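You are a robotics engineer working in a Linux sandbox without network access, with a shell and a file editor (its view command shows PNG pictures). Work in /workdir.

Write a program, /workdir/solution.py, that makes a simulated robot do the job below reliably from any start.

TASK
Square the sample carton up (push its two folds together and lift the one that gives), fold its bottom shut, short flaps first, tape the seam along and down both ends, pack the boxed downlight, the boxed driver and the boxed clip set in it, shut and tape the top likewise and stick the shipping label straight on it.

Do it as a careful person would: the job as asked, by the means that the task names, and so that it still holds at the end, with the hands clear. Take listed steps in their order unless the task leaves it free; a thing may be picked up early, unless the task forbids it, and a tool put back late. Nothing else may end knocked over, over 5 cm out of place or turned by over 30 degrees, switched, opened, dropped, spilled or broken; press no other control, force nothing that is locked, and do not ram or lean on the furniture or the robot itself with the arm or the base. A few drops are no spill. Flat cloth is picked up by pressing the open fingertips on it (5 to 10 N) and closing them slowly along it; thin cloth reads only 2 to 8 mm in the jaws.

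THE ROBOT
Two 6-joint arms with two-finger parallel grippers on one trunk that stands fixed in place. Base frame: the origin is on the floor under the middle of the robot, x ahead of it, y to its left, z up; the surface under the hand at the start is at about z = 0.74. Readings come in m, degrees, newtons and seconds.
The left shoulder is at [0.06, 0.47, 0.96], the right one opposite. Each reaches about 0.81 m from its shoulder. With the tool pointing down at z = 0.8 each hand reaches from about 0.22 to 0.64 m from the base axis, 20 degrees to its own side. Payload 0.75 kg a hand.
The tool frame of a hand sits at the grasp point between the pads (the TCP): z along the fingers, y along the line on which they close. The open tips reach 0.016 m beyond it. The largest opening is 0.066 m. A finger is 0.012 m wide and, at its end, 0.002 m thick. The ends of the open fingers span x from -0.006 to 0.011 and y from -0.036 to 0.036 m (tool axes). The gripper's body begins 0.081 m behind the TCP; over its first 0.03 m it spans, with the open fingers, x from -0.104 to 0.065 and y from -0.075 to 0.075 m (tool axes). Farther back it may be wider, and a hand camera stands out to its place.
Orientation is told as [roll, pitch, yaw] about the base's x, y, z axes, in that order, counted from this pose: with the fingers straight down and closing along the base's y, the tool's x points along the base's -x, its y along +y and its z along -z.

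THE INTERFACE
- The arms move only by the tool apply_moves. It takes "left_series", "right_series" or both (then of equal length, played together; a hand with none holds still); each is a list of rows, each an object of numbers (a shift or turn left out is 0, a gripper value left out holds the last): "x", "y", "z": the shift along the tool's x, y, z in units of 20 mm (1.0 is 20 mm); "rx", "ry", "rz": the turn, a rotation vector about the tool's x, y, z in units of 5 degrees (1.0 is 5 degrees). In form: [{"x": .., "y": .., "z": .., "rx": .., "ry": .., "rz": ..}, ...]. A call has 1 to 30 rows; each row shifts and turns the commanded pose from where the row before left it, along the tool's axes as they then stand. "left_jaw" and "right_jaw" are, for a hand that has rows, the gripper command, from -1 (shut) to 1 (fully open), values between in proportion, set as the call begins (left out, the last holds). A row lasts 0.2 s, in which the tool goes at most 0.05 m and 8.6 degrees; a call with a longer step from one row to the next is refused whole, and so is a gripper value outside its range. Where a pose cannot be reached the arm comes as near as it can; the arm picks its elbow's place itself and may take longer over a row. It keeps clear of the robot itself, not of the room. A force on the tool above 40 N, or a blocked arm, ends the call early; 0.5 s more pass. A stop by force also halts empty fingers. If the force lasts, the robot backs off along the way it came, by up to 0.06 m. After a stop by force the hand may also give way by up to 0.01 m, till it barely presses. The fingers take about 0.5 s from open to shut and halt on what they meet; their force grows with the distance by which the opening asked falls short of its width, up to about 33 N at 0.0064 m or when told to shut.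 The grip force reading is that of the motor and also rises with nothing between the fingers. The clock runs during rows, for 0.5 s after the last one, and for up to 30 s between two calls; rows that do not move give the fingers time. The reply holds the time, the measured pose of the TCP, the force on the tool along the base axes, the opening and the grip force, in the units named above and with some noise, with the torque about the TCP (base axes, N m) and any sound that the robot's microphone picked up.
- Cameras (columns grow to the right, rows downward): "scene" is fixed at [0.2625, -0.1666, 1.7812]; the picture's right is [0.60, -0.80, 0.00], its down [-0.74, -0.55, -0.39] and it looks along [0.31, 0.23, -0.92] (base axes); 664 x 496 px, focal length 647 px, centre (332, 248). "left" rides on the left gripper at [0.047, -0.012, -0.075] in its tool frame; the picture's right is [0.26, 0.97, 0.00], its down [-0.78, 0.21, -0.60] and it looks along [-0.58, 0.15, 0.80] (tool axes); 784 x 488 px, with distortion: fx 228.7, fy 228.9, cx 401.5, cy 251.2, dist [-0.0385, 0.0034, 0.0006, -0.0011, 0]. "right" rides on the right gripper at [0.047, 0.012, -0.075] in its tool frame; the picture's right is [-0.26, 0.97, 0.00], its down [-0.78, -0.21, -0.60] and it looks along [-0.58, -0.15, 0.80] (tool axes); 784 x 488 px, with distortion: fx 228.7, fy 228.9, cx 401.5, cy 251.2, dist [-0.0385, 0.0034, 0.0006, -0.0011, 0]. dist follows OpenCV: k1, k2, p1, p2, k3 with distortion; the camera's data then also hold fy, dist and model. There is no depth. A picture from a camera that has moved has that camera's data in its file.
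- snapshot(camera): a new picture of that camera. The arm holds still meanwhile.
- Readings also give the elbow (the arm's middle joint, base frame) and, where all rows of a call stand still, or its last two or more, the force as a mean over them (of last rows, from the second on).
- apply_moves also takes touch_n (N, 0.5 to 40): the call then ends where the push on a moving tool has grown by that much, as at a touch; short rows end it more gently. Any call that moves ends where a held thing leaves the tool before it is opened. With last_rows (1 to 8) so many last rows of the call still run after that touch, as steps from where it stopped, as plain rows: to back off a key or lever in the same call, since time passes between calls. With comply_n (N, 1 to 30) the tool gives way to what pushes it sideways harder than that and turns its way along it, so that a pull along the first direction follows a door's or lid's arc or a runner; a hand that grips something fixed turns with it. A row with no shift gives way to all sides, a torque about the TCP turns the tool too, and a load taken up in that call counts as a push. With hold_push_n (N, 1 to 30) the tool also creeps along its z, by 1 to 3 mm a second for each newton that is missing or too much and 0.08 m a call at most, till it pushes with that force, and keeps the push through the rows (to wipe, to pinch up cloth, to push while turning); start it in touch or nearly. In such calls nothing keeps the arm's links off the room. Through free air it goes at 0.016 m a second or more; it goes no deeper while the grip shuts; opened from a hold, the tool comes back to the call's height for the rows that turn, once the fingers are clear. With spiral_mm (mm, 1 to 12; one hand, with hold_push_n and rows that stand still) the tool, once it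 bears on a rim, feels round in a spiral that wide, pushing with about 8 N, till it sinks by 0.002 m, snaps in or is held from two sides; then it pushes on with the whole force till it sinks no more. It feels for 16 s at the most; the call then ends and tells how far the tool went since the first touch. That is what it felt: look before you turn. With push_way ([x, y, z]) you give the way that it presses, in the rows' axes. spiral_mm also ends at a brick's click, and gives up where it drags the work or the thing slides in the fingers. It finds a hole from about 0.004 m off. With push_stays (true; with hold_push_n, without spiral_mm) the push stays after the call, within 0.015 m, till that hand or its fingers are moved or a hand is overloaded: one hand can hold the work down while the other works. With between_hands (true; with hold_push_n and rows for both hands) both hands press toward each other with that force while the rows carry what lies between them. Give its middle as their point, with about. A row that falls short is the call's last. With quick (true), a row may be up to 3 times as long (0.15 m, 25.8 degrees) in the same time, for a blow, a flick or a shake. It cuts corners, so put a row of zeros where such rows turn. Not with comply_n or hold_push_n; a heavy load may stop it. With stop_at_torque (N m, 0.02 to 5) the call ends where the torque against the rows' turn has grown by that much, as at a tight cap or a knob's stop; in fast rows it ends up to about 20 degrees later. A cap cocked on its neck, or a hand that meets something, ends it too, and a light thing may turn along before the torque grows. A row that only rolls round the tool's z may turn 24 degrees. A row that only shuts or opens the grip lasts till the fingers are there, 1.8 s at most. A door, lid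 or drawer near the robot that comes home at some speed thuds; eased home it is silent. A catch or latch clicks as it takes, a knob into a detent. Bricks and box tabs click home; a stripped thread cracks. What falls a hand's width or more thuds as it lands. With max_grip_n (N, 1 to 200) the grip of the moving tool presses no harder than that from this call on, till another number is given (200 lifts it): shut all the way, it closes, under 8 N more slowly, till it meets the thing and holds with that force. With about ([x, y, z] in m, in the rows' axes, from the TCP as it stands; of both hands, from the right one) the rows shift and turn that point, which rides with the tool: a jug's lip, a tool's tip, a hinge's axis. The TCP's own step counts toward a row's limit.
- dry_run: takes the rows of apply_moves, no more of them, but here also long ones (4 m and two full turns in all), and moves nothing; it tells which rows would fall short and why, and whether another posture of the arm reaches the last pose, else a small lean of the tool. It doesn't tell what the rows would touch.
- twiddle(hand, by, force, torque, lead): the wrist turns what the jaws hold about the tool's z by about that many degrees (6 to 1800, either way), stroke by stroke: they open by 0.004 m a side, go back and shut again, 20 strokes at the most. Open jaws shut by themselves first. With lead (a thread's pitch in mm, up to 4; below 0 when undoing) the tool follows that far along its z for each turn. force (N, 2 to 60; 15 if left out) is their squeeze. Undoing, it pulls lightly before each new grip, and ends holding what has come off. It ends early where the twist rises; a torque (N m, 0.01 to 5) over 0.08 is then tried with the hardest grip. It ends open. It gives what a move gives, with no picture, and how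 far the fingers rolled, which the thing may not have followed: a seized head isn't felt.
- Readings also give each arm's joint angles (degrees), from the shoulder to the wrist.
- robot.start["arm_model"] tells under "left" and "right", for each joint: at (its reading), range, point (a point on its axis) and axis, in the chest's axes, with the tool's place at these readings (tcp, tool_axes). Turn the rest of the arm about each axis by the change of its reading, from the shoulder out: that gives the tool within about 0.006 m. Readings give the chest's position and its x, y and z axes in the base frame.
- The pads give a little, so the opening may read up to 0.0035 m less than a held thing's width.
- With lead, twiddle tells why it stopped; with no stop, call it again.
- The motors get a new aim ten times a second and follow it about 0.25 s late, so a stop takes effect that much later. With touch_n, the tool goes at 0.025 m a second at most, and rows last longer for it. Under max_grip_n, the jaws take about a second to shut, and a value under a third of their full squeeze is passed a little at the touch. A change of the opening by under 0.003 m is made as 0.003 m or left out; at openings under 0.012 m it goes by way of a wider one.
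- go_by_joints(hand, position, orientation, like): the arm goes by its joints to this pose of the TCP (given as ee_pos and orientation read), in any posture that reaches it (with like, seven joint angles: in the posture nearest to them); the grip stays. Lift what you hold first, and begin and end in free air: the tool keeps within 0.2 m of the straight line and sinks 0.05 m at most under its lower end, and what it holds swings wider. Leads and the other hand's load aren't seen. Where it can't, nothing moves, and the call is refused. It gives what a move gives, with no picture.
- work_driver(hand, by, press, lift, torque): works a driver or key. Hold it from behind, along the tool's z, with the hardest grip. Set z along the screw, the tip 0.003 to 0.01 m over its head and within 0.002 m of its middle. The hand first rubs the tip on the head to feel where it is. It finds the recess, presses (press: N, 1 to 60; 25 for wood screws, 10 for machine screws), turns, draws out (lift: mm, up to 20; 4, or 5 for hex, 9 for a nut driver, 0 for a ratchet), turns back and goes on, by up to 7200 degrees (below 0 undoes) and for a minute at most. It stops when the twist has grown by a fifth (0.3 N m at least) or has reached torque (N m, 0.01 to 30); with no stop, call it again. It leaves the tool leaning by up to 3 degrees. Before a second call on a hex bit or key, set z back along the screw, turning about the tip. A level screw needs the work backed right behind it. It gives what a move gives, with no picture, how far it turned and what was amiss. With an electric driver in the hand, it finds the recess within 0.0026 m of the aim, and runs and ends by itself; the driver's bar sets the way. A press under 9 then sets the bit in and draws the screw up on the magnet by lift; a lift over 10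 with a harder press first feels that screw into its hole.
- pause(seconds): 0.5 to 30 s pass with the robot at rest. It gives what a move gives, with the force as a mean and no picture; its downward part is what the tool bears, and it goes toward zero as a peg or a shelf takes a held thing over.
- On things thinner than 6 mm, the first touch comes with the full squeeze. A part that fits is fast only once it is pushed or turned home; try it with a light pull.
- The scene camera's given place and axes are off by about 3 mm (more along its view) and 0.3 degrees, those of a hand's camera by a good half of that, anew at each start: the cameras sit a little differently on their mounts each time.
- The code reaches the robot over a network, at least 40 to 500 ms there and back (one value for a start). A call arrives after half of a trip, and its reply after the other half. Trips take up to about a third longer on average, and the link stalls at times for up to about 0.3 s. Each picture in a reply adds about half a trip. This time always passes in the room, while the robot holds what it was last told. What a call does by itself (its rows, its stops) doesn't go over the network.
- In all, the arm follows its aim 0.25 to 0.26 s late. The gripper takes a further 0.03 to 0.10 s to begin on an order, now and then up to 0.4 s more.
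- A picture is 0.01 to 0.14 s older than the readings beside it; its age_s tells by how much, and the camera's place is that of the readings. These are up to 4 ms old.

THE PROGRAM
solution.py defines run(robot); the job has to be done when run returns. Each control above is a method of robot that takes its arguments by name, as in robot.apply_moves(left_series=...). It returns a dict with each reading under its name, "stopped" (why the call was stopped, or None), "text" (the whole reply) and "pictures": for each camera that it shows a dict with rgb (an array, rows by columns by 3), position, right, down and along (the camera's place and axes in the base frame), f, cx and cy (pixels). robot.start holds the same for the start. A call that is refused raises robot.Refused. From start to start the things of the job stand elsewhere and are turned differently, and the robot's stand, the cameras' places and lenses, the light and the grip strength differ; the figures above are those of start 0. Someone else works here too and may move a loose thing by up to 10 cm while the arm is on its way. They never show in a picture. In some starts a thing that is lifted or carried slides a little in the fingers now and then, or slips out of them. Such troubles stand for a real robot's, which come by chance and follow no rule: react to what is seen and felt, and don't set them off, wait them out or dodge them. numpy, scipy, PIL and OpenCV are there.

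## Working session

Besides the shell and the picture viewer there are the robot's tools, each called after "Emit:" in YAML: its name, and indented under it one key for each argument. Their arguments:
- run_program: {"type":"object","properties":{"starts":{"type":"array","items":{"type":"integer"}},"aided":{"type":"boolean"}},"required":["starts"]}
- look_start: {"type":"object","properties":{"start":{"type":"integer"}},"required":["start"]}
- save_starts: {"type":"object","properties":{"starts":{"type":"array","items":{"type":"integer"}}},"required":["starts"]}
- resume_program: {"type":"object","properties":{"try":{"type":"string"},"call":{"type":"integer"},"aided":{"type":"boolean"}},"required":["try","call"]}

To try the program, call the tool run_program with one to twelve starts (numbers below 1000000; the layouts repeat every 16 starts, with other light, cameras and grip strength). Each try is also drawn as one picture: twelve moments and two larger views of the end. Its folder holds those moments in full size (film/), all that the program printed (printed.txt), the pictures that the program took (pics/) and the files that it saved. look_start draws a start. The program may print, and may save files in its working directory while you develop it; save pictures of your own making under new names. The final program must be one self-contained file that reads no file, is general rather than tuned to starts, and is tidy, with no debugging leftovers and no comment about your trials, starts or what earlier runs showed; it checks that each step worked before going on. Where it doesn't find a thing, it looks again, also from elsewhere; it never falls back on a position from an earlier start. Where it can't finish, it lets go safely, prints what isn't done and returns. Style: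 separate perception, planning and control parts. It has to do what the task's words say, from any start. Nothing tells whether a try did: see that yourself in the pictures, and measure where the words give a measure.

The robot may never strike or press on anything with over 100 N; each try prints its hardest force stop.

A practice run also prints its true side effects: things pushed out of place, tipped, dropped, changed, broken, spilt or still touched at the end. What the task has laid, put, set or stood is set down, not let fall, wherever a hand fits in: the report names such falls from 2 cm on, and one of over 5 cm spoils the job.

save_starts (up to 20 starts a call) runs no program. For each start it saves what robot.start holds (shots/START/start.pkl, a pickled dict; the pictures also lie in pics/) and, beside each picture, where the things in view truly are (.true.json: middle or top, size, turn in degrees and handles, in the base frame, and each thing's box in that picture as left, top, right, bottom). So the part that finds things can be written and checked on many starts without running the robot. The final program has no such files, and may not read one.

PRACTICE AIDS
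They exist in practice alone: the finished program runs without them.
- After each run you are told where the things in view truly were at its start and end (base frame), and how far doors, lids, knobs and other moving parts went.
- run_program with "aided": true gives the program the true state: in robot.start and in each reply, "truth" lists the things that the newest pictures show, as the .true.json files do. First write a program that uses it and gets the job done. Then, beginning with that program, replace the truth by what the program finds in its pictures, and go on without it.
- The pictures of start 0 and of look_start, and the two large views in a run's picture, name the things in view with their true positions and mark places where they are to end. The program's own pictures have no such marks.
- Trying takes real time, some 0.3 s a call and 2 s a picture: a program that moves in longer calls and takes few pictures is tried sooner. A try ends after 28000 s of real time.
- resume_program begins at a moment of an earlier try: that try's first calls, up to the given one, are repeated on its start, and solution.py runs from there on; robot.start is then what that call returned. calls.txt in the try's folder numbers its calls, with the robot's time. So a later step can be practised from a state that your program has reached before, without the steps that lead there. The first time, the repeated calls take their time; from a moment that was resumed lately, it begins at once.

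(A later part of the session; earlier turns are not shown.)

```bash
cd /workdir; cat dev/src/60_job.py
```

```text
# ======================================================================================
# The job
# ======================================================================================

def columns(pairs):
    """Pairs of frames as the paths of the two hands."""
    return dict(zip(HANDS, map(list, zip(*pairs))))


def placed(frame, pairs):
    return columns([(frame @ left, frame @ right) for left, right in pairs])


class Job:
    """The steps of the job, and what is known of the things. A step may be begun anew after a trouble."""

    def __init__(self, robot):
        self.rig = Rig(robot)
        self.left, self.right = self.rig.left, self.rig.right
        self.scene = self.work = self.carton = None
        self.expected = []
        self.box_grip = self.label_grip = None
        self.gun_start = self.gun_home = self.gun_lift = self.hang = None

    def steps(self):
        return [("finding the things", self.learn_arms),
                ("making room", self.make_room),
                ("squaring the carton up", self.square_up),
                ("standing it up", self.stand_up),
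                ("folding the bottom's short flaps", self.fold_short_flaps),
                ("shutting and taping the bottom", self.seal),
                ("turning the carton over", self.turn_over),
                *[("packing the " + name, partial(self.pack, name)) for name in BOX_SIZES],
                ("folding the top's short flaps", self.fold_short_flaps),
                ("shutting and taping the top", self.seal),
                ("laying the label on", self.lay_label),
                ("pressing the label on", self.press_label),
                ("putting the tape gun back", self.return_gun)]

    # ---- troubles

    def persist(self, step, hands=HANDS, tries=3):
        """Does a step. After a trouble it lets go with these hands, looks at the carton, and begins anew."""
        for tried in range(1, tries + 1):
            try:
                if tried > 1 and self.scene:
                    self.see_carton()
                return step()
            except Exception as trouble:
                DEV.trouble(self)  #dev
                print("Trouble:", trouble)
                for hand in hands[::-1]:
                    self.let_go(hand)
                if tried == tries:
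                    raise

    def let_go(self, hand):
        """Puts back what a hand still holds, opens it, backs it off and parks it."""
        rig, arm = self.rig, self.rig.arms[hand]
        with suppress(Trouble):
            if arm.load == "tape gun" and arm.opening > 0.012:
                self.put_gun_back()
            elif arm.load in BOX_SIZES and arm.opening > 0.02:
                spot = self.scene.boxes[arm.load]
                above = 0.2 * (not self.carton.lies and norm((arm.aim.origin - spot.frame.origin)[:2]) > 0.06)
                rig.move(**{hand: [arm.aim.shifted(Z * max(0.0, TABLE + 0.06 + above - arm.aim.origin[2]))]}, speed=0.08)
                self.set_down(hand, spot, above)
        arm.unload()
        if not arm.parked:
            with suppress(Trouble):
                rig.grip(hand, min(WIDEST, arm.opening + 0.015))
                rig.move(**{hand: [arm.aim.pushing().shifted(0.01 * Z - 0.04 * arm.aim.axes[:, 2])]}, speed=0.05)
            with suppress(Trouble):
                self.park(hand)

    # ---- getting about

    def park(self, *hands):
        """Takes the hands up and out to their own sides."""
        for arm in (self.rig.arms[hand] for hand in hands if not self.rig.arms[hand].parked):
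            home = self.rig.calibration.true_tcp(arm.hand, PARKED) @ arm.tool
            raised = arm.aim.pushing().shifted(Z * max(0.0, 1.06 - arm.aim.origin[2]))
            aside = raised.shifted((home.origin - raised.origin) * [0.5, 0.7, 0])
            paths = ([raised, home], [home]) if arm.planned[4] > 0 else ()
            for path in (*paths, [raised, aside], [aside], [raised]):
                if arm.can_hurry(path):
                    self.rig.move(**{arm.hand: path}, speed=FAST)
                    break
            self.rig.swing(arm.hand, PARKED)

    def approach(self, hand, path, opening=None):
        """Takes a hand to the first frame of a path, high in free air, in a posture that suits all of it."""
        arm, jaws = self.rig.arms[hand], None if opening is None else {hand: opening}
        top = max(arm.aim.origin[2], path[0].origin[2])
        way = [frame.pushing().shifted(Z * (top - frame.origin[2])) for frame in (arm.aim, path[0])]
        if not arm.can_hurry(way + path[:1], path):
            self.park(hand)
            way = [path[0]]
            if not arm.can_hurry(path[:1], path):
                self.rig.swing(hand, arm.posture_for(path))
        self.rig.move(**{hand: way + path[:1]}, speed=FAST, jaws=jaws)

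    # ---- looking

    def tour(self, hand, poses):
        """The views of a parked hand from those of the poses that it reaches."""
        views = []
        for pose in poses:
            if self.rig.arms[hand].can_hurry([pose]):
                self.rig.move(**{hand: [pose]}, speed=FAST, jaws={hand: WIDEST})
                views.append(self.rig.look(hand))
        self.park(hand)
        return views

    def search(self, what, find, near, views=None):
        """What find() makes of the views. Where that is nothing, the parked hands look again from elsewhere."""
        views = views or self.rig.look_around()
        found = find(views)
        for hand in sorted(HANDS, key=lambda hand: -SIDE[hand] * near[1]):
            if found is None and self.rig.arms[hand].parked:
                DEV.log("ELSEWHERE", what, hand, getattr(DEV, "fits", ""))  #dev
                views += self.tour(hand, lookouts(hand, near))
                found = find(views)
        if found is None:
            raise Trouble(f"the {what} is not to be seen")
        return found

    def see_flat_carton(self):
        find = partial(find_flat_carton, near=place_of(self.carton.frame), screen=self.scene.obstacles())
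        place = self.search("flat carton", find, self.carton.frame.origin)
        self.carton = flat_carton(*place)
        DEV.carton(self, "flat")  #dev
        return place

    def see_carton(self, views=None):
        """Looks whether the carton has become as expected or is as it was, and how it stands."""
        guesses = self.expected + [self.carton]
        DEV.guessed(self, guesses)  #dev
        find = partial(find_carton, guesses=guesses, screen=self.scene.obstacles())
        self.carton, self.expected = self.search("carton", find, guesses[0].frame.origin, views), []
        DEV.carton(self, "seen " + DEV.fits)  #dev

    def see_box(self, name, views=None):
        def find(views):
            return (find_box(views, name, papers, place_of(known.frame), known.floor, screen)
                    or find_box(views, name, papers, screen=screen))

        known, papers = self.scene.boxes[name], self.scene.papers()
        screen = self.scene.obstacles(but=name) + self.carton.solids()
        box = self.search(name, find, known.frame.origin, views)
        box.frame = box.frame.turned(turn(Z, 180 * (box.frame.axes[:, 0] @ known.frame.axes[:, 0] < 0)))
        self.scene.boxes[name] = box
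        DEV.things("est %s %.0f" % ((box.frame.origin * 1000).round(), box.frame.yaw), name)  #dev
        return box

    def see_gun(self, views=None):
        def find(views):
            return find_gun(views, place_of(self.scene.gun), screen) or find_gun(views, screen=screen)

        screen = self.scene.obstacles(but="gun") + self.carton.solids()
        self.scene.gun = self.search("tape gun", find, self.scene.gun.origin, views)
        DEV.things("est %s %.0f" % ((self.scene.gun.origin * 1000).round(), self.scene.gun.yaw), "gun")  #dev
        return self.scene.gun

    def see_hang(self, pry=0.0):
        """How the gun hangs in the hand now; it is thought to be turned so much farther than it was."""
        arm, guess = self.right, self.hang + np.r_[ZERO, pry * Z]
        fit = fit_held_gun(self.rig.look("right"), self.rig.look("scene"), arm.tcp @ GUN_GRIP.inverse(), guess)
        DEV.log("   pressed" if pry else "   in hand", fit.numbers * [1e3, 1e3, 1e3, 1, 1, 1], fit.matched, fit.expected)  #dev
        if arm.opening < 0.012:
            raise Trouble("the tape gun is not in the hand")
        return fit.numbers if fit.share > 0.33 else guess

    def see_held_gun(self, most_slip=0.03):
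        """Looks how the gun hangs in the hand, and makes its roller the tool."""
        self.hang = self.see_hang()
        self.right.tool = gun_as_tool(self.hang)
        if self.hang[0] > most_slip:
            raise Trouble("the tape gun has slid in the fingers")

    def see_seam(self):
        """Sees to it that the flaps stay shut by themselves, and gives the parts of the seam that are bare."""
        views = self.rig.look_around()
        self.see_carton(views)
        self.check_shut()
        for hand, end in (("right", FAR_END), ("left", NEAR_END)):
            views += self.tour(hand, plan_end_views(self.carton, end))
        return bare_parts(views, self.carton, self.scene.obstacles() + self.carton.solids())

    def see_label(self, near, views=None):
        find = partial(find_laid_label, near=near, screen=self.carton.solids())
        label = self.search("label", find, near.origin, views)
        DEV.things("est %s %.1f" % ((label.origin * 1000).round(), label.yaw), "shipping")  #dev
        return label

    def learn_arms(self):
        """Finds out where the hands truly are from many views of the flat carton, and finds the things."""
        rig = self.rig
        views = [rig.look("scene")]
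        for hand in HANDS:
            rig.swing(hand, PARKED)
        views += rig.look_around()
        rig.calibration.learn_tints(views)
        place = guess_flat_carton([rig.calibration.correct(view) for view in views])
        for hand in HANDS:
            views += self.tour(hand, calibration_tour(hand, np.r_[place[:2], TABLE]))
        place, shares = calibrate(rig.calibration, views, place)
        DEV.log("cal", place * [1000, 1000, 1], (np.array(shares) * 100).astype(int), *[rig.calibration.of_arm(h)[0] for h in HANDS])  #dev
        if sorted(shares)[3] < 0.55:
            raise Trouble("the views of the carton do not agree")
        self.carton = flat_carton(*place)
        DEV.carton(self, "flat")  #dev
        left, right = (np.array([0.45, y, TABLE]) for y in (0.25, -0.35))
        self.scene = Scene(*find_table(views), self.search("label", find_label, right, views),
                           self.search("tape gun", find_gun, right, views), {})
        for name in BOX_SIZES:
            self.scene.boxes[name] = self.search(name, partial(find_box, name=name, papers=self.scene.papers()), left, views)
        self.gun_start = self.scene.gun
        DEV.log("table", self.scene.front, self.scene.left, self.scene.leaflet.origin * 1000)  #dev

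    # ---- making room

    def make_room(self):
        """Sets the boxes aside and slides the flat carton to where both arms can open it."""
        views = self.rig.look_around()
        for name in BOX_SIZES:
            self.see_box(name, views)
        self.work = choose_work_place(self.scene)
        start, goal = self.see_flat_carton(), choose_flat_place(self.scene, self.work)
        zone = work_zone(self.scene, [start, (start + goal) / 2, goal])
        astray = [name for name, box in self.scene.boxes.items()
                  if zone.distance(box.solids().skin()).min() < 0 or not is_handy(self.scene, name, box)]
        while astray:
            moved = next((name for name in astray if self.set_aside(name, zone)), None)
            if moved:
                astray.remove(moved)
            elif not any(self.hand_over(name) or self.draw_in(name) for name in astray):
                raise Trouble(f"the {astray[0]} cannot be set aside")
        self.park("left")
        start = self.see_flat_carton()
        if norm((start - goal) / [0.012, 0.015, 5]) > 1:
            self.slide_flat_carton(start, goal)
            if norm((self.see_flat_carton() - goal) / [0.025, 0.03, 10]) > 1:
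                raise Trouble("the flat carton has not slid to its place")

    def set_aside(self, name, zone):
        """Sets a box outside the zone with the left hand, if that can be done."""
        obstacles = self.scene.obstacles(but=name)
        if not self.carton.lies:
            obstacles = obstacles + self.carton.solids()
        plan = plan_transfer("left", self.scene.boxes[name], storage_places(self.scene, name, zone), obstacles)
        if plan:
            self.transfer("left", name, *plan)
        return plan is not None

    def hand_over(self, name):
        """Has the right hand lay a box on the flat carton for the left one, if that can be done."""
        box, (x, y, _) = self.scene.boxes[name], self.carton.ground.at([-0.02, 0.0, 0.0])
        spots = [lying_box(box.size, x, y, box.frame.yaw + turned, TABLE + 0.011) for turned in (0, 30, -30, 60, -60)]
        plan = plan_transfer("right", box, spots, self.scene.obstacles(but=name)) if box.floor < TABLE + 0.005 else None
        if plan:
            self.park("left")
            self.transfer("right", name, *plan)
            self.park("right")
        return plan is not None

    def draw_in(self, name):
        """Draws a far box nearer with a fingertip on its top, if that can be done."""
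        rig, box = self.rig, self.scene.boxes[name]
        plan = plan_drawing_in(box, self.scene.obstacles(but=name))
        if plan:
            tips, pull = plan
            self.approach("left", [hover_over(tips).pushing(), tips], WIDEST)
            if norm(self.see_box(name, rig.look_around("left")).frame.origin - box.frame.origin) > 0.01:
                raise Trouble(f"the {name} has been moved")
            rig.move(left=[tips.shifted(0.008 * Z).pushing()], settle=True)
            tips = tips.shifted(-Z * rig.press(-Z, left=tips)["left"])
            rig.move(left=[tips.shifted(pull)], speed=0.03)
            DEV.hands(self, "drawn")  #dev
            rig.move(left=[hover_over(tips.shifted(pull)).pushing()])
            self.scene.boxes[name] = Box(box.frame.shifted(pull), box.size)
            if norm(self.see_box(name, rig.look_around("left")).frame.origin - box.frame.origin) < 0.01:
                raise Trouble(f"the {name} does not come nearer")
        return plan is not None

    def transfer(self, hand, name, grip, spot):
        self.pick_box(hand, name, grip)
        self.set_down(hand, spot)
        if norm(self.see_box(name, self.rig.look_around(hand)).frame.origin - spot.frame.origin) > 0.025:
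            raise Trouble(f"the {name} does not lie where it was set")

    def pick_box(self, hand, name, grip):
        rig, arm, known = self.rig, self.rig.arms[hand], self.scene.boxes[name]
        self.approach(hand, [hover_over(known.frame @ grip), known.frame @ grip], WIDEST)
        box = self.see_box(name, rig.look_around(hand))
< truncated lines 298-575 >
            rig.move(right=[path[0], path[1].shifted(-0.04 * path[1].axes[:, 2])], settle=True, jaws={"right": GUN_OPENING})
            rig.move(right=path[1:2], speed=0.06)
            rig.grip("right", 0.0)
            rig.move(right=path[1:-1], speed=0.05)
            DEV.peek(self, "slid", "gun", cam="right")  #dev
            rig.grip("right", GUN_OPENING)
            rig.move(right=path[-1:])
            self.park("right")
        if not is_near(self.see_gun(), goal, 0.04, 25):
            raise Trouble("the tape gun does not slide to its place")

    def take_gun(self):
        """Takes the gun by its handle, with the wrist flipped. One that does not lie handy is first slid so."""
        rig, arm = self.rig, self.right
        if not (is_near(self.see_gun(), self.gun_start, 0.12, 40) and self.plan_gun_lift()):
            self.slide_gun(self.gun_start)
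        lift = self.plan_gun_lift()
        if lift:
            rig.swing("right", arm.postures(lift.grip(0.13))[1])
            self.come_over_gun()
            lift = self.gun_lift = self.plan_gun_lift()
        if not lift:
            raise OutOfReach("the tape gun lies so that it cannot be taken")
        rig.move(right=[lift.grip(0.13), lift.grip(0.06)], settle=True, jaws={"right": GUN_OPENING})
        rig.move(right=[lift.grip()] * 3, speed=0.06)
        DEV.hands(self, "at gun")  #dev
        rig.grip("right", 0.0)
        self.hang, arm.tool = lift.hang, gun_as_tool(lift.hang, 90)
        arm.load, arm.weight, arm.weight_centre = "tape gun", GUN_WEIGHT, GUN_GRIP.local(GUN_BALANCE)
        rig.move(right=lift.rollers(), speed=0.1)
        self.see_held_gun()

    def return_gun(self):
        """Sees to it that the gun lies where it was taken from."""
        if self.right.load:
            self.put_gun_back()
            self.park("right")
        self.slide_gun(self.gun_home)

    def put_gun_back(self):
        """Lays the gun down as it was taken up. It is looked at once more over its place, as it may have slid."""
        rig, arm, lift = self.rig, self.right, self.gun_lift
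        away = [self.carton.frame @ roller for roller in plan_leaving_seam()]
        ahead = self.carton.frame.local(arm.aim.origin)
        if ahead[1] < 0.1:
            rise = arm.aim.pushing().shifted(Z * max(0.0, LID + 0.04 - ahead[2]))
            rig.move(right=[rise] + away[1 if ahead[0] > 0 else 2:])
        for stops in (1, 2):
            self.see_held_gun(math.inf)
            DEV.gun(self, "back")  #dev
            arm.tool = FINGERTIP
            ways = (replace(lift, sweep=sweep, lean=lift.lean + more).laying(self.hang)
                    for more in (0, 4) for sweep in GUN_SWEEPS)
            path = first_good(ways, arm.spare, 4.0)
            DEV.log("   lay", arm.spare(path))  #dev
            rig.move(right=path[:stops], settle=stops == 2)
        rig.move(right=path[2:], speed=0.06)
        self.scene.gun = lift.gun
        arm.unload()
        rig.move(right=[arm.aim] * 2)
        rig.grip("right", GUN_OPENING)
        rig.move(right=[arm.aim.shifted(0.13 * Z).turned(turn(lift.gun.axes[:, 0], 6) @ turn(lift.gun.axes[:, 1], -6))])

    def pry_on_wall(self, place, free, pry):
        """Sets the roller on a place of an end wall, and pries on till the wrist feels it bear hard enough.
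        Gives the pry that it took, or None if the roller has slipped off."""
        frame, end, z = place
        arm, most = self.right, 0.0
        while True:
            self.rig.move(right=[frame @ on_wall(end, z, pry, 4.5)] * 2, speed=0.025)
            borne = end * (arm.torque - free) @ arm.tcp.axes[:, 2]
            DEV.log("      pry %.1f borne %.2f op %.1f" % (pry, borne, arm.opening * 1000))  #dev
            if borne < max(most - 0.2, 0.02 * pry - 0.1):
                return None
            if borne > WALL_TORQUES[end] or pry >= MOST_PRY:
                return pry
            most, pry = max(most, borne), min(pry + min(1 + 6 * (WALL_TORQUES[end] - borne), 3.5), MOST_PRY)

    def tape_wall(self, end):
        """Presses the roller on an end wall, anew if it is seen to wander off, and rolls it down and up that wall."""
        rig = self.rig
        for tried, drift in enumerate(WALL_DRIFTS[end], 1):
            self.see_held_gun()
            frame, z, rolled = self.carton.frame @ Frame(-drift * Y), WALL_START, False
            rig.move(right=[frame @ on_wall(end, z, gap=0.011)], speed=0.05, settle=True)
            DEV.gun(self, "ready")  #dev
            rig.heard.clear()  #dev
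            free = self.right.torque
            pry = self.pry_on_wall((frame, end, z), free, 2.0)
            DEV.gun(self, "z %.0f pry %d rips %d" % (z * 1000, pry or -1, rig.times_heard("rip")), ())  #dev
            if pry:
                roller = self.right.tcp @ gun_as_tool(self.see_hang(-0.75 * end * pry))
                _, aside, height = self.carton.frame.local(roller.origin) - LID * Z
                DEV.gun(self, "seen %.0f %.0f" % (aside * 1000, height * 1000), ())  #dev
                rolled = abs(aside) < 0.011 or tried == len(WALL_DRIFTS[end])
            for stop in WALL_RUNS[end] if rolled else ():
                if pry:
                    z = stop + np.clip(WALL_START - height, -0.008, 0.008)
                    pry = self.pry_on_wall((frame, end, z), free, pry)
                    DEV.gun(self, "run %.0f p%d rips %d" % (z * 1000, pry or -1, rig.times_heard("rip")))  #dev
            rig.move(right=[frame @ on_wall(end, z, 3, gap=0.012)], speed=0.05)
            if rolled:
                return

    def land_on_top(self):
        """Presses the roller on the seam close to its far end, and gives the carton's frame as it is felt."""
        rig, frame = self.rig, self.carton.frame
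        for inside in (0.016, 0.028):
            rig.move(right=[frame @ on_top(-END - 0.018, gap=0.012, slope=95), frame @ on_top(inside - END, gap=0.012)], speed=0.08)
            self.see_held_gun()
            rig.move(right=[frame @ on_top(inside - END, gap=0.008)], speed=0.05, settle=True)
            lower = rig.press(-Z, right=frame @ on_top(inside - END, 9))["right"]
            DEV.gun(self, "on top %.0f" % (lower * 1000))  #dev
            if lower < 0.012:
                return frame.shifted(-lower * Z)
        raise Trouble("the roller slips off the carton's edge")

    def tape_top(self):
        """Runs the roller along the seam. The left hand gives way to it once the tape holds the flaps."""
        rig, arm, frame = self.rig, self.right, self.carton.frame
        rig.heard.clear()  #dev
        seam = self.land_on_top()
        rig.move(right=[seam @ on_top(-0.04, 9)], speed=0.03)
        DEV.gun(self, "third rips %d" % rig.times_heard("rip"))  #dev
        rig.move(left=[frame @ holding_seam(0).shifted([0.01, 0, 0.02]), frame @ holding_aside(up=0.02)], settle=True)
        rig.press(-Z, left=frame @ holding_aside(8))
        rig.move(right=[seam @ on_top(END - 0.04, 9)], speed=0.03)
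        height = arm.aim.origin[2]
        self.see_held_gun()
        seam = seam.shifted(Z * (arm.aim.origin[2] - height))
        rig.move(right=[seam @ on_top(END - 0.002, 9)], speed=0.03)
        DEV.gun(self, "end rips %d" % rig.times_heard("rip"))  #dev
        rig.move(right=[frame @ on_top(END - 0.002, gap=0.01)], speed=0.05)

    def hold_seam(self):
        frame = self.carton.frame
        way = [frame @ holding_seam(0).shifted(up * Z) for up in (0.09, 0.015)]
        self.approach("left", way + [frame @ holding_aside()], WIDEST)
        self.rig.move(left=way[1:], settle=True)
        self.rig.press(-Z, left=frame @ holding_seam(13))

    def tape_seam(self, parts):
        """Runs the gun up the far end, along the top and down the near end, but past ends that are not named."""
        rig = self.rig
        if self.left.parked:
            self.hold_seam()
        try:
            self.persist(self.take_gun, ("right",))
        finally:
            self.expected = [self.carton.with_flaps(90, 90, *long) for long in ((90, 90), (45, 90), (90, 45), (45, 45))]
        frame = self.carton.frame
        rig.move(right=[frame @ on_wall(FAR_END, 0.03, gap=0.04)])
        if FAR_END in parts:
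            rig.move(right=[frame @ on_wall(FAR_END, WALL_START, gap=0.015)])
            self.tape_wall(FAR_END)
        self.tape_top()
        if NEAR_END in parts:
            rig.move(left=[self.left.aim.pushing(-18 * Z)], speed=0.03)
            rig.move(right=[frame @ on_wall(NEAR_END, z, gap=gap) for z, gap in ((0.018, 0.005), (0.0, 0.015), (WALL_START, 0.015))], speed=0.08)
            self.tape_wall(NEAR_END)
        rig.move(right=[frame @ plan_leaving_seam()[0]], speed=0.08)
        rig.move(left=[frame @ holding_aside(up=up) for up in (0.0, 0.06)])
        self.park("left")
        with suppress(Trouble):
            self.persist(self.return_gun, ("right",))

    # ---- packing

    def pack(self, name):
        """Packs a box, unless it has slipped into the carton already, and sees that it is in there."""
        if seen_inside(self.rig.look_around(), self.carton, name) < 0.3:
            self.place_carton(choose_packing_place(self.scene), 180)
            self.put_in(name, *self.plan_putting_in(name))
            inside = seen_inside(self.rig.look_around("left"), self.carton, name)
            DEV.things("inside %.2f" % inside, "boxed")  #dev
            self.park("left")
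            if inside < 0.3:
                raise Trouble(f"the {name} is not to be seen in the carton")
        del self.scene.boxes[name]

    def plan_putting_in(self, name):
        """The grip on a box and its turn in the carton. A box that does not lie handy is first set so."""
        for _ in range(3):
            plan = plan_packing(self.see_box(name), name, self.carton, self.scene.obstacles(but=name) + self.carton.solids())
            if plan:
                return plan
            zone = Solids([block([-0.17, -0.15, -0.1], [0.17, 0.15, 0.1])]).placed(self.carton.frame)
            if not (self.set_aside(name, zone) or self.draw_in(name)):
                break
            self.park("left")
        raise OutOfReach(f"the {name} cannot be taken so that it goes into the carton")

    def put_in(self, name, grip, turned):
        rig = self.rig
        self.pick_box("left", name, grip)
        rig.move(left=[over_carton(self.left.aim)])
        self.see_carton()
        size = self.scene.boxes[name].size
        way_in = plan_way_in(self.carton, berth(self.carton, name, size, turned) @ grip)
        rig.move(left=carrying("left", self.left.aim, way_in[0], size, grip))
        rig.move(left=way_in[1:2], speed=0.06, settle=True)
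        rig.move(left=way_in[2:], speed=0.04)
        DEV.peek(self, "in", name)  #dev
        rig.grip("left", size[1] + 0.007)
        self.left.unload()
        rig.move(left=way_in[2:3], speed=0.05)
        if name == "downlight":
            shove = plan_shoving(self.carton, way_in[-1])
            rig.move(left=shove[:1], speed=0.05)
            rig.move(left=shove[1:], speed=0.04, jaws={"left": 0.0})
            way_in = plan_way_in(self.carton, shove[-1])
        rig.move(left=way_in[1::-1], speed=0.08)

    # ---- the label

    def take_label(self):
        """Peels the label off its feeder, and makes the hinge of its pinched third the tool."""
        rig, arm = self.rig, self.right
        grip = self.label_grip = plan_label_grip(arm, self.scene, self.carton)
        lay = [frame @ grip.tips for frame in grip.laying(self.carton.frame @ LABEL_PLACE)]
        self.approach("right", grip.taking(self.scene.label) + grip.peeling(self.scene.label) + lay, LABEL_OPENING)
        known, self.scene.label = self.scene.label, self.see_label(self.scene.label, rig.look_around("right"))
        if norm(self.scene.label.origin - known.origin) > 0.015:
            raise Trouble("the label has been moved")
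        take = grip.taking(self.scene.label)
        rig.move(right=take[:3], speed=0.1, settle=True)
        rig.move(right=take[3:], speed=0.04, settle=True)
        DEV.peek(self, "at label", "shipping")  #dev
        rig.grip("right", 0.0)
        rig.move(right=grip.peeling(self.scene.label), speed=0.04)
        arm.tool = FINGERTIP @ grip.tips.inverse()

    def lay_label(self):
        """Lays the label along the carton's top, beside the seam. The left hand holds it there while the right one leaves."""
        rig, arm = self.rig, self.right
        self.take_label()
        self.see_carton()
        grip, place = self.label_grip, self.carton.frame @ LABEL_PLACE
        lay = grip.laying(place)
        rig.move(right=lay[:2], speed=0.1, settle=True)
        find = partial(fit_held_label, held=arm.pose, droops=LABEL_DROOPS, screen=self.carton.solids())
        arm.tool = arm.tcp.inverse() @ self.search("label in the hand", find, place.origin)
        DEV.things("held, goal %s %.1f" % ((place.origin * 1000).round(), place.yaw), "shipping")  #dev
        rig.move(right=lay[1:2], speed=0.04, settle=True)
        rig.move(right=lay[2:], speed=0.02)
        arm.unload()
        self.dab(place, [(THIRD, 0.0), (0.01, 0.0), (0.028, 0.0)])
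        rig.grip("right", 0.012)
        leave = grip.leaving(arm.aim)
        rig.move(right=leave[:2], speed=0.02)
        DEV.peek(self, "out", "shipping")  #dev
        rig.move(right=leave[2:])
        self.park("right")

    def press_label(self):
        self.dab(self.carton.frame @ LABEL_PLACE, [(x * THIRD, y) for y in (0.0, 0.024, -0.024) for x in (0, -1.1, 1.1)])
        self.rig.move(left=[self.left.aim.pushing().shifted(0.07 * Z)])
        self.park("left")
        self.see_carton()
        label = self.see_label(self.carton.frame @ LABEL_PLACE)
        if abs(wrap(label.yaw - self.carton.frame.yaw, 180)) > 8:
            raise Trouble("the label lies askew")

    def dab(self, label, spots):
        """Presses the left fingertips on one spot of the label after another, and stays on the last."""
        rig = self.rig
        if self.left.parked:
            self.approach("left", [dabbing(label, *spots[0], up=0.08), dabbing(label, THIRD), dabbing(label, -THIRD)], 0.0)
        else:
            rig.move(left=[self.left.aim.pushing().shifted(0.012 * Z)], speed=0.04)
        rig.move(left=[dabbing(label, *spots[0], up=0.012)], settle=True)
        label = label.shifted(-Z * rig.press(-Z, left=dabbing(label, *spots[0], 8))["left"])
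        path = [self.left.aim]
        for spot in spots[1:]:
            path += [path[-1].pushing().shifted(0.01 * Z), dabbing(label, *spot, up=0.01)] + [dabbing(label, *spot, 8)] * 3
        rig.move(left=path[1:], speed=0.04)


def run(robot):
    job = Job(robot)
    steps = job.steps()
    for done, (_, step) in enumerate(steps):
        try:
            job.persist(step)
        except Exception:
            print("Not done:", "; ".join(words for words, _ in steps[done:]))
            return
    print("The carton is packed, taped and labelled.")
```

```bash
cd /workdir; sed -n 296,578p dev/src/60_job.py
```

```text
        self.approach(hand, [hover_over(known.frame @ grip), known.frame @ grip], WIDEST)
        box = self.see_box(name, rig.look_around(hand))
        if not is_near(known.frame, box.frame, 0.012, 10):
            raise Trouble(f"the {name} has been moved")
        tips = box.frame @ grip
        rig.move(**{hand: [hover_over(tips), tips.shifted(-0.035 * tips.axes[:, 2])]}, settle=True)
        rig.move(**{hand: [tips]}, speed=0.06, settle=True)
        rig.grip(hand, 0.0)
        DEV.hands(self, "at " + name)  #dev
        arm.load, self.box_grip = name, aligned(grip)
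        rig.move(**{hand: [hover_over(tips)]})
        DEV.hands(self, "has " + name)  #dev
        if abs(arm.opening - box.size[1]) > 0.006:
            raise Trouble(f"the {name} is not in the hand")

    def set_down(self, hand, spot, above=0.0):
        """Carries the box that a hand holds to a spot, and sets it down there."""
        rig, arm, tips = self.rig, self.rig.arms[hand], spot.frame @ self.box_grip
        way = carrying(hand, arm.aim, hover_over(tips).shifted(above * Z), spot.size, self.box_grip)
        rig.move(**{hand: way + [tips.shifted(0.015 * Z)]}, settle=True)
        rig.move(**{hand: [tips.shifted(0.001 * Z)]}, speed=0.04)
        rig.grip(hand, WIDEST)
        self.scene.boxes[arm.load] = spot
        arm.unload()
        rig.move(**{hand: [hover_over(tips)]})

    def slide_flat_carton(self, start, goal):
        """Presses on the flat carton near its folds and slides it."""
        course = [pressing_flat(place, 0, 8) for place in [start] + plan_flat_slide(self.scene, start, goal)]
        above = [pressing_flat(start, 0.08, 0), pressing_flat(start, 0.01, 0)]
        for hand, path in columns(above + course).items():
            self.approach(hand, path, 0.0)
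        self.rig.move(**columns(above[1:]), settle=True)
        lower = self.rig.press(-Z, **dict(zip(HANDS, course[0])))
        self.rig.move(**{hand: [tips.shifted(-lower[hand] * Z) for tips in path]
                         for hand, path in columns(course[1:]).items()}, speed=0.04)
        DEV.hands(self, "slid %s" % lower)  #dev
        self.rig.move(**columns([pressing_flat(goal, 0.005, 0), pressing_flat(goal, 0.08, 0)]), speed=0.06)
        self.carton = flat_carton(*goal)
        self.park(*HANDS)

    # ---- squaring the carton up and turning it

    def square_up(self):
        """Opens the flat carton, and bends it past square for a while so that it springs back to square."""
        for _ in range(4):
            if self.carton.corner > 82:
                return
            if self.carton.corner < 16:
                self.lift_fold()
            else:
                self.overbend()
            self.park(*HANDS)
            self.see_carton()
        raise Trouble("the carton does not stay square")

    def expect_lying(self, ground, *corners):
        self.expected = [lying_carton(*ground.origin[:2], ground.yaw + 90, corner) for corner in corners]

    def lift_fold(self):
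        """Pushes the two folds together, lifts the one that gives, and lets it down to where it then rests."""
        rig = self.rig
        near, lift, lower = (placed(self.carton.ground, part) for part in plan_opening())
        for hand in HANDS:
            self.approach(hand, near[hand] + lift[hand], 0.0)
        self.expect_lying(self.carton.ground, 30, 55)
        rig.move(**{hand: near[hand][1:2] for hand in HANDS}, settle=True)
        rig.move(**{hand: near[hand][2:] for hand in HANDS}, speed=0.04, settle=True)
        rig.move(**lift, speed=0.025)
        DEV.peek(self, "arc")  #dev
        rig.wait(15)
        rig.move(**lower, speed=0.06)

    def overbend(self):
        def slid(far):
            return self.carton.ground @ Frame(-far * Y)

        rig = self.rig
        slide = first_good(np.arange(0, 0.3, 0.02), lambda far: self.right.best_spare(
            [slid(far - 0.015) @ tips for tips in plan_overbend()[0]]), 8.0)
        DEV.log("   slide", slide)  #dev
        near, lift = (placed(self.carton.ground, part) for part in plan_straddling(self.carton.corner, slide))
        for hand, opening in zip(HANDS, (0.0, STRADDLE - 0.004)):
            self.approach(hand, near[hand] + lift[hand], opening)
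        self.expect_lying(slid(slide), 90, 65, 40)
        rig.move(**near, settle=True)
        rig.move(**lift, speed=0.035)
        DEV.peek(self, "square")  #dev
        ground = slid(slide - (self.left.pose.origin - self.left.aim.origin) @ self.carton.ground.axes[:, 1])
        ground = ground.shifted(-Z * (rig.press(-Z, right=ground @ astride_fold(88, 0, (3.5, -14)))["right"] + 0.001))
        rig.move(left=[ground @ at_fold(0.2, 0.04, -43), ground @ at_fold(0.3, 0.28, -30)])
        there, back = ([ground @ frame for frame in part] for part in plan_overbend())
        rig.move(right=there, speed=0.03, jaws={"right": STRADDLE})
        DEV.peek(self, "over")  #dev
        rig.wait(45)
        rig.move(right=back, speed=0.06, jaws={"right": STRADDLE + 0.004})

    def tumble(self, plan, goal):
        rig, paths = self.rig, {hand: plan.paths(hand) for hand in HANDS}
        for hand, opening in zip(HANDS, (WIDEST, 0.0)):
            self.approach(hand, sum(paths[hand], []), opening)
        self.expected = [goal]
        for stage, speed in enumerate((0.15, 0.02, 0.06, 0.06)):
            rig.move(**{hand: paths[hand][stage] for hand in HANDS}, speed=speed, settle=stage == 0)
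            DEV.peek(self, "tumble %d" % stage) if stage == 2 else None  #dev
        self.park(*HANDS)
        self.see_carton()

    def stand_up(self):
        """Stands the carton on its top flaps."""
        if self.carton.lies:
            self.tumble(plan_standing_up(self.carton, self.work), upright_carton(*self.work, 90))
        if self.carton.lies:
            raise Trouble("the carton has not stood up")

    def turn_over(self):
        goal = upright_carton(*choose_packing_place(self.scene), 180, closed_below=True)
        if not self.carton.closed_below:
            self.tumble(plan_flip(self.carton, goal), goal)
        if not self.carton.closed_below:
            raise Trouble("the carton has not turned over")

    def place_carton(self, place, yaw):
        """Pinches a long flap and draws the upright carton over the table, unless it already stands there."""
        rig = self.rig
        for _ in range(3):
            start = self.carton.frame
            goal = standing(*place, start.origin[2], yaw)
            if is_near(start, goal, 0.02, 7):
                return
            path = first_good((plan_drag(start, goal, *pinch) for pinch in PINCHES), self.right.best_spare, 8.0)
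            self.approach("right", path, 0.04)
            rig.move(right=path[1:2], speed=0.08, settle=True)
            self.expected = [replace(self.carton, frame=start.blend(goal, share)) for share in (1, 0.5)]
            rig.grip("right", 0.0)
            rig.move(right=path[1:-1], speed=0.04)
            rig.grip("right", 0.04)
            rig.move(right=path[-1:])
            self.park("right")
            self.see_carton()
        raise Trouble("the carton cannot be drawn to its place")

    # ---- the flaps

    def fold_short_flaps(self):
        """Folds the short flaps well past shut and keeps them so for a while, that they stay down."""
        rig, (most, rest) = self.rig, (126, 75) if self.carton.closed_below else (156, 99)
        if min(self.carton.upper[SHORT]) > 60:
            return
        self.place_carton(self.work, 90)
        near, fold, away = ({hand: [self.carton.frame @ tips for tips in plan_short_flap(hand, most)[k]]
                             for hand in HANDS} for k in range(3))
        for hand in HANDS:
            self.approach(hand, near[hand] + fold[hand], 0.0)
        rig.move(**near, settle=True)
        self.expected = [self.carton.with_flaps(*short, 0, 0) for short in ((rest, rest), (rest, 20), (20, rest))]
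        rig.move(**fold, speed=0.04)
        DEV.peek(self, "shorts")  #dev
        rig.wait(50)
        rig.move(**away, speed=0.08)
        self.park(*HANDS)
        self.see_carton()
        if min(self.carton.upper[SHORT]) < 60:
            raise Trouble("a short flap does not stay down")

    def bend_far_flap(self):
        """The left hand pinches its long flap and bends it so far that it stays half folded.

        Short flaps that stand up would bar it, so the right hand holds those down till it is over them.
        """
        rig, frame, barred = self.rig, self.carton.frame, min(self.carton.upper[SHORT]) < 93
        wedge = [frame @ wedging(z) for z in (0.12, 0.04, -0.032)]
        near = [frame @ pinching_far_flap(0, 0.07).shifted(up * Z) for up in (0.04, 0.0)]
        bend = [frame @ pinching_far_flap(angle) for angle in (0, 10, 20, 30, 42, 53, 64, 75)]
        self.approach("left", near + bend, 0.04)
        rig.move(left=near[1:], settle=True)
        if barred:
            self.approach("right", wedge, WIDEST)
            rig.move(right=wedge[1:2], settle=True)
            rig.move(right=wedge[2:], speed=0.03)
            DEV.peek(self, "wedged")  #dev
        rig.move(left=bend[:1], speed=0.06, settle=True)
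        rig.grip("left", 0.0)
        self.expected = [self.carton.with_flaps(*np.maximum(self.carton.upper[SHORT], 87), 0, 38)]
        rig.move(left=bend[:5], speed=0.03)
        if barred:
            rig.grip("right", 0.03)
            rig.move(right=wedge[1::-1] + [wedge[0].shifted(0.12 * frame.axes[:, 1])], speed=0.08)
        rig.move(left=bend[5:], speed=0.03)
        DEV.peek(self, "onward")  #dev
        rig.wait(40)
        rig.move(left=bend[:3:-1], speed=0.04)
        rig.grip("left", 0.03)
        rig.move(left=[frame @ pinching_far_flap(42, 0.07)], speed=0.06)
        self.park(*HANDS)
        self.see_carton()
        if self.carton.upper[3] < 25:
            raise Trouble("the long flap does not stay bent")

    def come_to_flap(self, hand, near, fold):
        near = [self.carton.frame @ tips for tips in near]
        self.approach(hand, near + fold, WIDEST if hand == "left" else 0.0)
        self.rig.move(**{hand: near}, settle=True)

    def fold_long_flaps(self):
        """Folds both long flaps shut, and leaves the left hand holding them."""
        rig = self.rig
        if self.carton.upper[2] < 15:
            self.place_carton(self.work, SEAM)
        if self.carton.upper[3] < 25:
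            self.bend_far_flap()
        frame, (first, pairs) = self.carton.frame, plan_long_flaps()
        first, fold = [frame @ tips for tips in first], placed(frame, pairs)
        self.come_to_flap("left", way_to_flap(on_far_flap, 25), first + fold["left"])
        self.expected = [self.carton.with_flaps(90, 90, *long) for long in ((90, 90), (40, 90), (90, 45), (45, 45))]
        rig.move(left=first + fold["left"][:1], speed=0.03)
        DEV.peek(self, "first")  #dev
        self.come_to_flap("right", way_to_flap(on_near_flap), fold["right"])
        rig.move(**fold, speed=0.03)
        DEV.peek(self, "longs")  #dev
        rig.press(-Z, left=frame @ holding_seam(13))
        rig.move(right=[self.right.aim.pushing().shifted(frame.axes @ [-0.03, 0.09, 0.09])])
        self.park("right")
        self.see_carton()
        DEV.hands(self, "held")  #dev
        self.check_shut()

    def check_shut(self):
        if min(self.carton.upper[LONG]) < SHUT:
            self.expected = [self.carton.with_flaps(90, 90, 45, 45)]
            raise Trouble("the long flaps are not shut")

    # ---- taping

    def seal(self):
        """Shuts the long flaps and tapes them, and tapes again what is then seen to be bare."""
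        if min(self.carton.upper[LONG]) < SHUT:
            self.fold_long_flaps()
            DEV.here(self, "tape")  #dev
        bare = self.see_seam() if self.left.parked else SEAM_PARTS
        for _ in range(3):
            if bare:
                self.tape_seam(bare)
                bare = self.see_seam()
                DEV.here(self, "again %s" % bare) if bare else None  #dev
        if bare:
            print("Not done: some of a seam is still bare")

    def plan_gun_lift(self):
        """How the gun can be taken from where it lies, or None."""
        def spare(lift):
            path = lift.taking()
            return max((self.right.spare(path, joints) for joints in self.right.postures(path[0])[1:]), default=0.0)

        lifts = (GunLift(self.scene.gun, *lean, sweep) for lean in GUN_LEANS for sweep in GUN_SWEEPS)
        lift = first_good(lifts, spare, 6.0)
        DEV.log("   lift", lift.lean, lift.pitch, lift.sweep, spare(lift))  #dev
        return lift if spare(lift) > 1 else None

    def come_over_gun(self):
        """Opens the right hand above the gun, and sees from there that it still lies as it did."""
        known = self.scene.gun
        self.rig.grip("right", WIDEST)
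        if not is_near(known, self.see_gun(self.rig.look_around("right")), 0.015, 10):
            raise Trouble("the tape gun has been moved")
        self.gun_home = self.gun_home or self.scene.gun

    def slide_gun(self, goal):
        """Slides the lying gun over the table to a place, unless it is there."""
        rig, arm = self.rig, self.right
        for _ in range(4):
            gun = self.see_gun()
            if is_near(gun, goal, 0.025, 15):
                return
            paths = plan_gun_slides(gun, goal, self.scene.obstacles(but="gun") + self.carton.solids())
            path = next((path for path in paths if arm.best_spare(path) > 3), None)
            if path is None or gun.axes[2, 2] < 0:
                raise OutOfReach("the tape gun lies so that it cannot be taken")
            self.approach("right", path)
            self.come_over_gun()
            rig.move(right=[path[0], path[1].shifted(-0.04 * path[1].axes[:, 2])], settle=True, jaws={"right": GUN_OPENING})
            rig.move(right=path[1:2], speed=0.06)
            rig.grip("right", 0.0)
```

```bash
cd /workdir; cat dev/src/47_plan_tape.py; sed -n '/^def fit_outline/,/^def /p' dev/src/30_perception.py; sed -n '/^def fit_held_gun/,$p' dev/src/30_perception.py; cat dev/t_hang5.py
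```

```text
# ======================================================================================
# Planning: the tape gun. While it is held, the right arm's tool is the gun's frame moved to its roller.
# ======================================================================================

GUN_WEIGHT, GUN_BALANCE, GUN_OPENING = 4.5, np.array([0.02, -0.01, 0.0]), 0.044
GUN_NOSE = np.array([0.147, -0.058, -GUN_HALF_WIDTH])
GUN_LEANS, GUN_SWEEPS = ((7, 7), (10, 7), (13, 7), (13, 3), (16, 0)), (-20, -35, -50, -65)


@dataclass
class GunLift:
    """How the lying gun is taken up and laid back.

    The hand leans sideways to keep the forearm off its stop, and pitches to allow for the gun's sag. The gun
    rolls up from its side with its nose near the table, and sweeps round meanwhile to spare the wrist.
    """
    gun: Frame
    lean: float
    pitch: float
    sweep: float

    def grip(self, up=0.0):
        tilt = turn(X, self.lean + 50 * up) @ turn(Y, self.pitch - 50 * up)
        return self.gun @ GUN_GRIP.shifted(up * Z).turned(tilt) @ FINGERTIP

    @property
    def hang(self):
        """How the gun hangs in the hand as it is gripped."""
        return np.r_[ZERO, rotvec((turn(X, self.lean) @ turn(Y, self.pitch)).T)]

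    def rollers(self):
        def rolled(share, up):
            axes = turn(Z, self.sweep * share) @ self.gun.axes @ turn(Y, 28 * share) @ turn(X, 58 * share)
            return Frame(self.gun.at(GUN_NOSE) + up * Z, axes) @ Frame(ROLLER - GUN_NOSE)

        return [rolled(k / 10, min(0.01, 0.005 * k)) for k in range(11)] + [rolled(1.2, 0.05), rolled(1.45, 0.15)]

    def taking(self):
        """The fingertips' path down to the handle and up with the gun."""
        fingers = gun_as_tool(self.hang, 90).inverse() @ FINGERTIP
        return [self.grip(0.13), self.grip(0.06)] + [roller @ fingers for roller in self.rollers()]

    def laying(self, hang):
        """The fingertips' path that lays the gun back. It has slid in the jaws, but squares itself as it rolls."""
        held, lying = gun_as_tool(hang), gun_as_tool(self.hang + hang * [1, 0, 0, 0, 0, 0], 90)
        return [roller.shifted(0.002 * Z) @ held.blend(lying, done).inverse() @ FINGERTIP
                for roller, done in zip(self.rollers()[::-1], np.r_[0, 0, np.linspace(0, 1, 11)])]


def plan_gun_slides(gun, goal, obstacles):
    """Paths of the fingertips that pinch the handle from above and slide the gun to a goal, or part of the way."""
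    def suits(tips):
        tcp = tips @ FINGERTIP.inverse()
        return joint_solutions("right", tcp) and obstacles.distance(tcp.at(OPEN_HAND)).min() > 0.003

    start, body = place_of(gun), GUN_BULK.placed(lying_gun(0, 0, 0))
    grips = [Frame([along, GUN_GRIP.origin[1], -0.014], turn(X, roll) @ turn(Y, pitch) @ turn(Z, back) @ DOWN)
             for roll in (0, 14, -14) for back in (0, 180)
             for along, pitch in ((-0.06, 0), (-0.06, -20), (-0.045, -40), (-0.12, 0), (-0.085, 20), (-0.135, 30))]
    grips = [grip for grip in grips if suits(gun @ grip)]
    for moved, turned in ((1, 1), (1, 0.5), (0.5, 0.5), (0.6, 0.15)):
        end = start + np.r_[moved * (goal.origin[:2] - start[:2]), turned * wrap(goal.yaw - gun.yaw)]
        for course, grip in itertools.product(plan_slides(body, start, end, obstacles, [(0, -0.07, 0.07)] * 2)[:2], grips):
            path = [lying_gun(*place) @ grip for place in [start] + course]
            if all(map(suits, path[::-1])):
                yield [hover_over(path[0]).shifted(0.03 * Z)] + path + [hover_over(path[-1])]


def gun_as_tool(hang, most=(10, 9, 30)):
    """The roller as the hand's tool. The wrist can make good only so much of each turn of the gun in the jaws."""
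    roller = GUN_GRIP.inverse() @ hanging(hang) @ Frame(ROLLER)
    return Frame(roller.origin, GUN_GRIP.axes.T @ spin(np.clip(hang[3:], np.negative(most), most)))


def rolling(x, z, slope, push=(0, 0)):
    """The roller in the carton's frame, z above the shut flaps. The handle rises toward +x with the slope."""
    return Frame([x, 0, LID + z], turn(Z, 180) @ turn(Y, slope) @ np.column_stack([X, Z, -Y]), [push[0], 0, push[1]])


def pried(roller, angle):
    """The aim for a roller that the hand presses on by turning the gun about the grip."""
    grip = Frame(GUN_GRIP.origin - ROLLER)
    return (roller @ grip @ Frame(axes=turn(Z, angle)) @ grip.inverse()).pushing(roller.push)


# The near wall takes no steeper gun: the strip of tape that runs down to the roller would lean on its edge.
WALL_SLOPES = {FAR_END: 110.0, NEAR_END: 35.0}
# Heights on an end wall: where the roller is first pressed on, and to which it then runs.
WALL_START, WALL_RUNS = -0.036, {FAR_END: (-0.053, -0.008), NEAR_END: (-0.057, -0.016)}
# How far the roller wanders sideways at the first, second and third press, as the handle shifts in the jaws.
WALL_DRIFTS = {FAR_END: (-0.005, -0.002, -0.002), NEAR_END: (0.006, 0.0, 0.0)}
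# The torque about the grip with which the roller bears hard enough for the tape to stick, and the widest pry.
WALL_TORQUES, MOST_PRY = {FAR_END: 0.86, NEAR_END: 0.68}, 23.0


def on_wall(end, z, pry=0.0, force=0.0, gap=0.0):
    """The roller on the wall at one end of the seam."""
    return pried(rolling(end * (END + ROLLER_RADIUS + gap), z, WALL_SLOPES[end], (-end * force, 0)), end * pry)


def on_top(x, force=0.0, gap=0.0, slope=80.0):
    """The roller on the seam. At this slope it lies right under the grip, so the push does not pry."""
    return rolling(x, ROLLER_RADIUS + gap, slope, (0, -force))


def plan_leaving_seam():
    """Up from the far wall and back over the carton. The gun leans, so that the wrist stays bent."""
    return [rolling(x, 0.06, slope).shifted(y * Y).turned(turn(X, lean))
            for x, y, slope, lean in ((END + 0.04, 0, 50, -20), (0.0, 0.08, 75, -20), (-0.08, 0.16, 70, 0))]


def holding_aside(force=0.0, up=0.0):
    """The open left fingertips on the far flap, leaning out of the gun's way."""
    return Frame([0.03, -0.064, LID + 0.003 + up], leaning(-90, 30, 270), -force * Z)


def plan_end_views(carton, end):
    """Poses from which the hand at that end of the seam sees the tape on the wall and on the top."""
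    eyes = [carton.frame.at([end * out, -end * aside, LID + up]) for out, aside, up in ((0.26, 0.17, 0.15), (0.24, 0.07, 0.14))]
    return [peering(eye, carton.frame.at([end * END, 0.0, LID]), 120 + 45 * end) for eye in eyes]
def fit_outline(views, colours, shape, prior, spread, reaches=(12, 6, 4), screen=None, slack=0.0):
    """Fits the numbers from which shape() makes solids, one set for each colour, to the views."""
    prior, spread = np.array(prior, float), np.array(spread, float)
    layers = [(view, k, view.layer(colour)) for view in views for k, colour in enumerate(colours)]
    numbers = prior

    def misses(values):
        parts = shape(values)
        return np.concatenate([found.misses(parts[k]) for k, found in edges])

    for reach in reaches:
        solids = shape(numbers)
        screens = [[part for part in solids + [screen] if part is not None and part is not own] for own in solids]
        edges = [(k, Edges(view, layer, solids[k], reach, sum(screens[k][1:], screens[k][0]) if screens[k] else None))
                 for view, k, layer in layers]
        numbers, doubt = robust_fit(misses, numbers, prior, spread, max(0.5, reach / 8))
    solids = shape(numbers)
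    matched = sum(found.agreeing(solids[k], 0.45 * reaches[-1], slack) for k, found in edges)
    return Fit(numbers, doubt, matched, sum(found.expected for _, found in edges))


def shadow(solids, eye, height, middle, radius=None):
def fit_held_gun(close, afar, ideal, hang):
    """How the gun hangs in the jaws, from the hand's view and the scene's, and from how it last hung.

    The jaws let it turn about the grip and slide, even to the handle's end. The hub's rim gives another first guess.
    """
    def parts(numbers):
        gun = ideal @ hanging(numbers)
        return [part.placed(gun) for part in (GUN_HANDLE, *GUN_HUBS, GUN_TAPE)]

    def rim_misses(numbers):
        gun = ideal @ hanging(numbers)
        eye, ways = gun.local(close.frame.origin), close.rays(rim) @ gun.axes
        spots = eye + ways * (math.copysign(TAPE_HALF, eye[2]) - eye[2]) / ways[:, 2:]
        return np.r_[(np.hypot(*(spots[:, :2] - ROLL).T) - HUB_RADIUS) / 0.001, (numbers - hang) / spread]

    def refined(guess, reaches):
        return fit_outline([close, afar], [GLOSSY_RED, HUB, HUB, TAPE], parts, guess, spread, reaches)

    close.clear[:] = 1
    spread = np.array([0.005, 0.001, 0.003, 4, 6, 5])
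    blobs = cv2.findContours((close.layer(HUB)[0] > 0.5).astype(np.uint8), cv2.RETR_EXTERNAL, cv2.CHAIN_APPROX_NONE)[0]
    rim = max((blob[:, 0] for blob in blobs if blob[:, 0, 1].min() < 3), key=len, default=np.zeros((0, 2)))
    rim = rim[rim.min(1) > 3][::6]
    guesses = [hang, least_squares(rim_misses, hang, x_scale=spread, loss="soft_l1").x] if len(rim) > 15 else [hang]
    fits = [refined(guess, (30, 16, 8, 7)) for guess in guesses]
    slips = list(itertools.product(np.arange(0.03, 0.11, 0.012), (-10, 8)))
    for doubtful, least, settings, pries in ((0.55, 0.0, ((0.0, 0), (0.012, 12)), (-20, -12, -4, 4, 12)),
                                             (0.4, 0.5, slips, (-12, 0, 12))):
        if max(fits, key=lambda fit: fit.merit).share < doubtful:
            more = (refined(np.array([out, 0, -0.002, 0, droop, pry]), (30, 16, 8, 7))
                    for (out, droop), pry in itertools.product(settings, pries))
            fits += [fit for fit in more if fit.share > least]
    fit = refined(max(fits, key=lambda fit: fit.merit).numbers, (12, 8, 7))
    DEV.guesses = [np.r_[f.numbers, f.matched] for f in sorted(fits, key=lambda f: -f.merit)[:3]]  #dev
    return fit
from off import *
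import t_hang4 as T
from t_hang4 import COL,K
def fit12(a,b,ideal,start,prior,spread,reaches,noises):
    cam=a.frame; grip=ideal@GUN_GRIP
    def err(v): return grip@Frame(v[6:9],spin(v[9:]))@grip.inverse()
    def gun(v): return err(v)@ideal@hanging(v[:6])
    def parts(v): return [p.placed(gun(v)) for p in (GUN_HANDLE,*GUN_HUBS,GUN_TAPE)]
    for v in (a,b):
        if not hasattr(v,'L'): v.L=[v.layer(c) for c in COL]
    numbers=start
    def misses(values):
        P=parts(values); f=err(values)@cam
        return np.concatenate([found.misses(P[k],f)/noises[0] if found.view is a else found.misses(P[k])/noises[1] for k,found in edges])
    for reach in reaches:
        solids=parts(numbers); a.frame=err(numbers)@cam
        screens=[[p for p in solids if p is not own] for own in solids]
        edges=[(k,Edges(view,view.L[k],solids[k],reach if view is a else min(reach,12),sum(screens[k][1:],screens[k][0]))) for view in (a,b) for k in range(4)]
        numbers,doubt=robust_fit(misses,numbers,prior,spread,max(0.5,reach/8))
    solids=parts(numbers); a.frame=err(numbers)@cam
    f=Fit(numbers,doubt,sum(f.agreeing(solids[k],0.45*reaches[-1],0) for k,f in edges),sum(f.expected for _,f in edges)); a.frame=cam
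    return gun(numbers),f
class Track:
    def __init__(s,first,step,noises): s.first,s.step,s.noises=np.array(first)/np.r_[K,K],np.array(step)/np.r_[K,K],noises
    def __call__(s,a,b,ideal,n,lift,pressed):
        if lift is not None: s.h=np.r_[lift,np.zeros(6)]
        g=s.h.copy(); g[5]=n[5]; o=g.copy(); o[[0,4]]=n[[0,4]]
        G,f=max((fit12(a,b,ideal,x,g,s.first if lift is not None else s.step,(24,12,7),s.noises) for x in ((g,o) if norm((g-o)[:6]*K)>3 else (g,))),key=lambda f:f[1].merit)
        if not pressed: s.h=f.numbers.copy()
        return G,f
T.VARS={'A':Track([4,2,3,2,6,2, 3,3,3,1,1,1],[3,.3,1,2,4,4, 2,2,2,.7,.7,.7],(1,1)),
        'B':Track([4,2,3,2,6,2, 3,3,3,1,1,1],[3,.3,1,2,4,4, 2,2,2,.7,.7,.7],(2.5,1.5))}
if __name__=='__main__': T.main()
```

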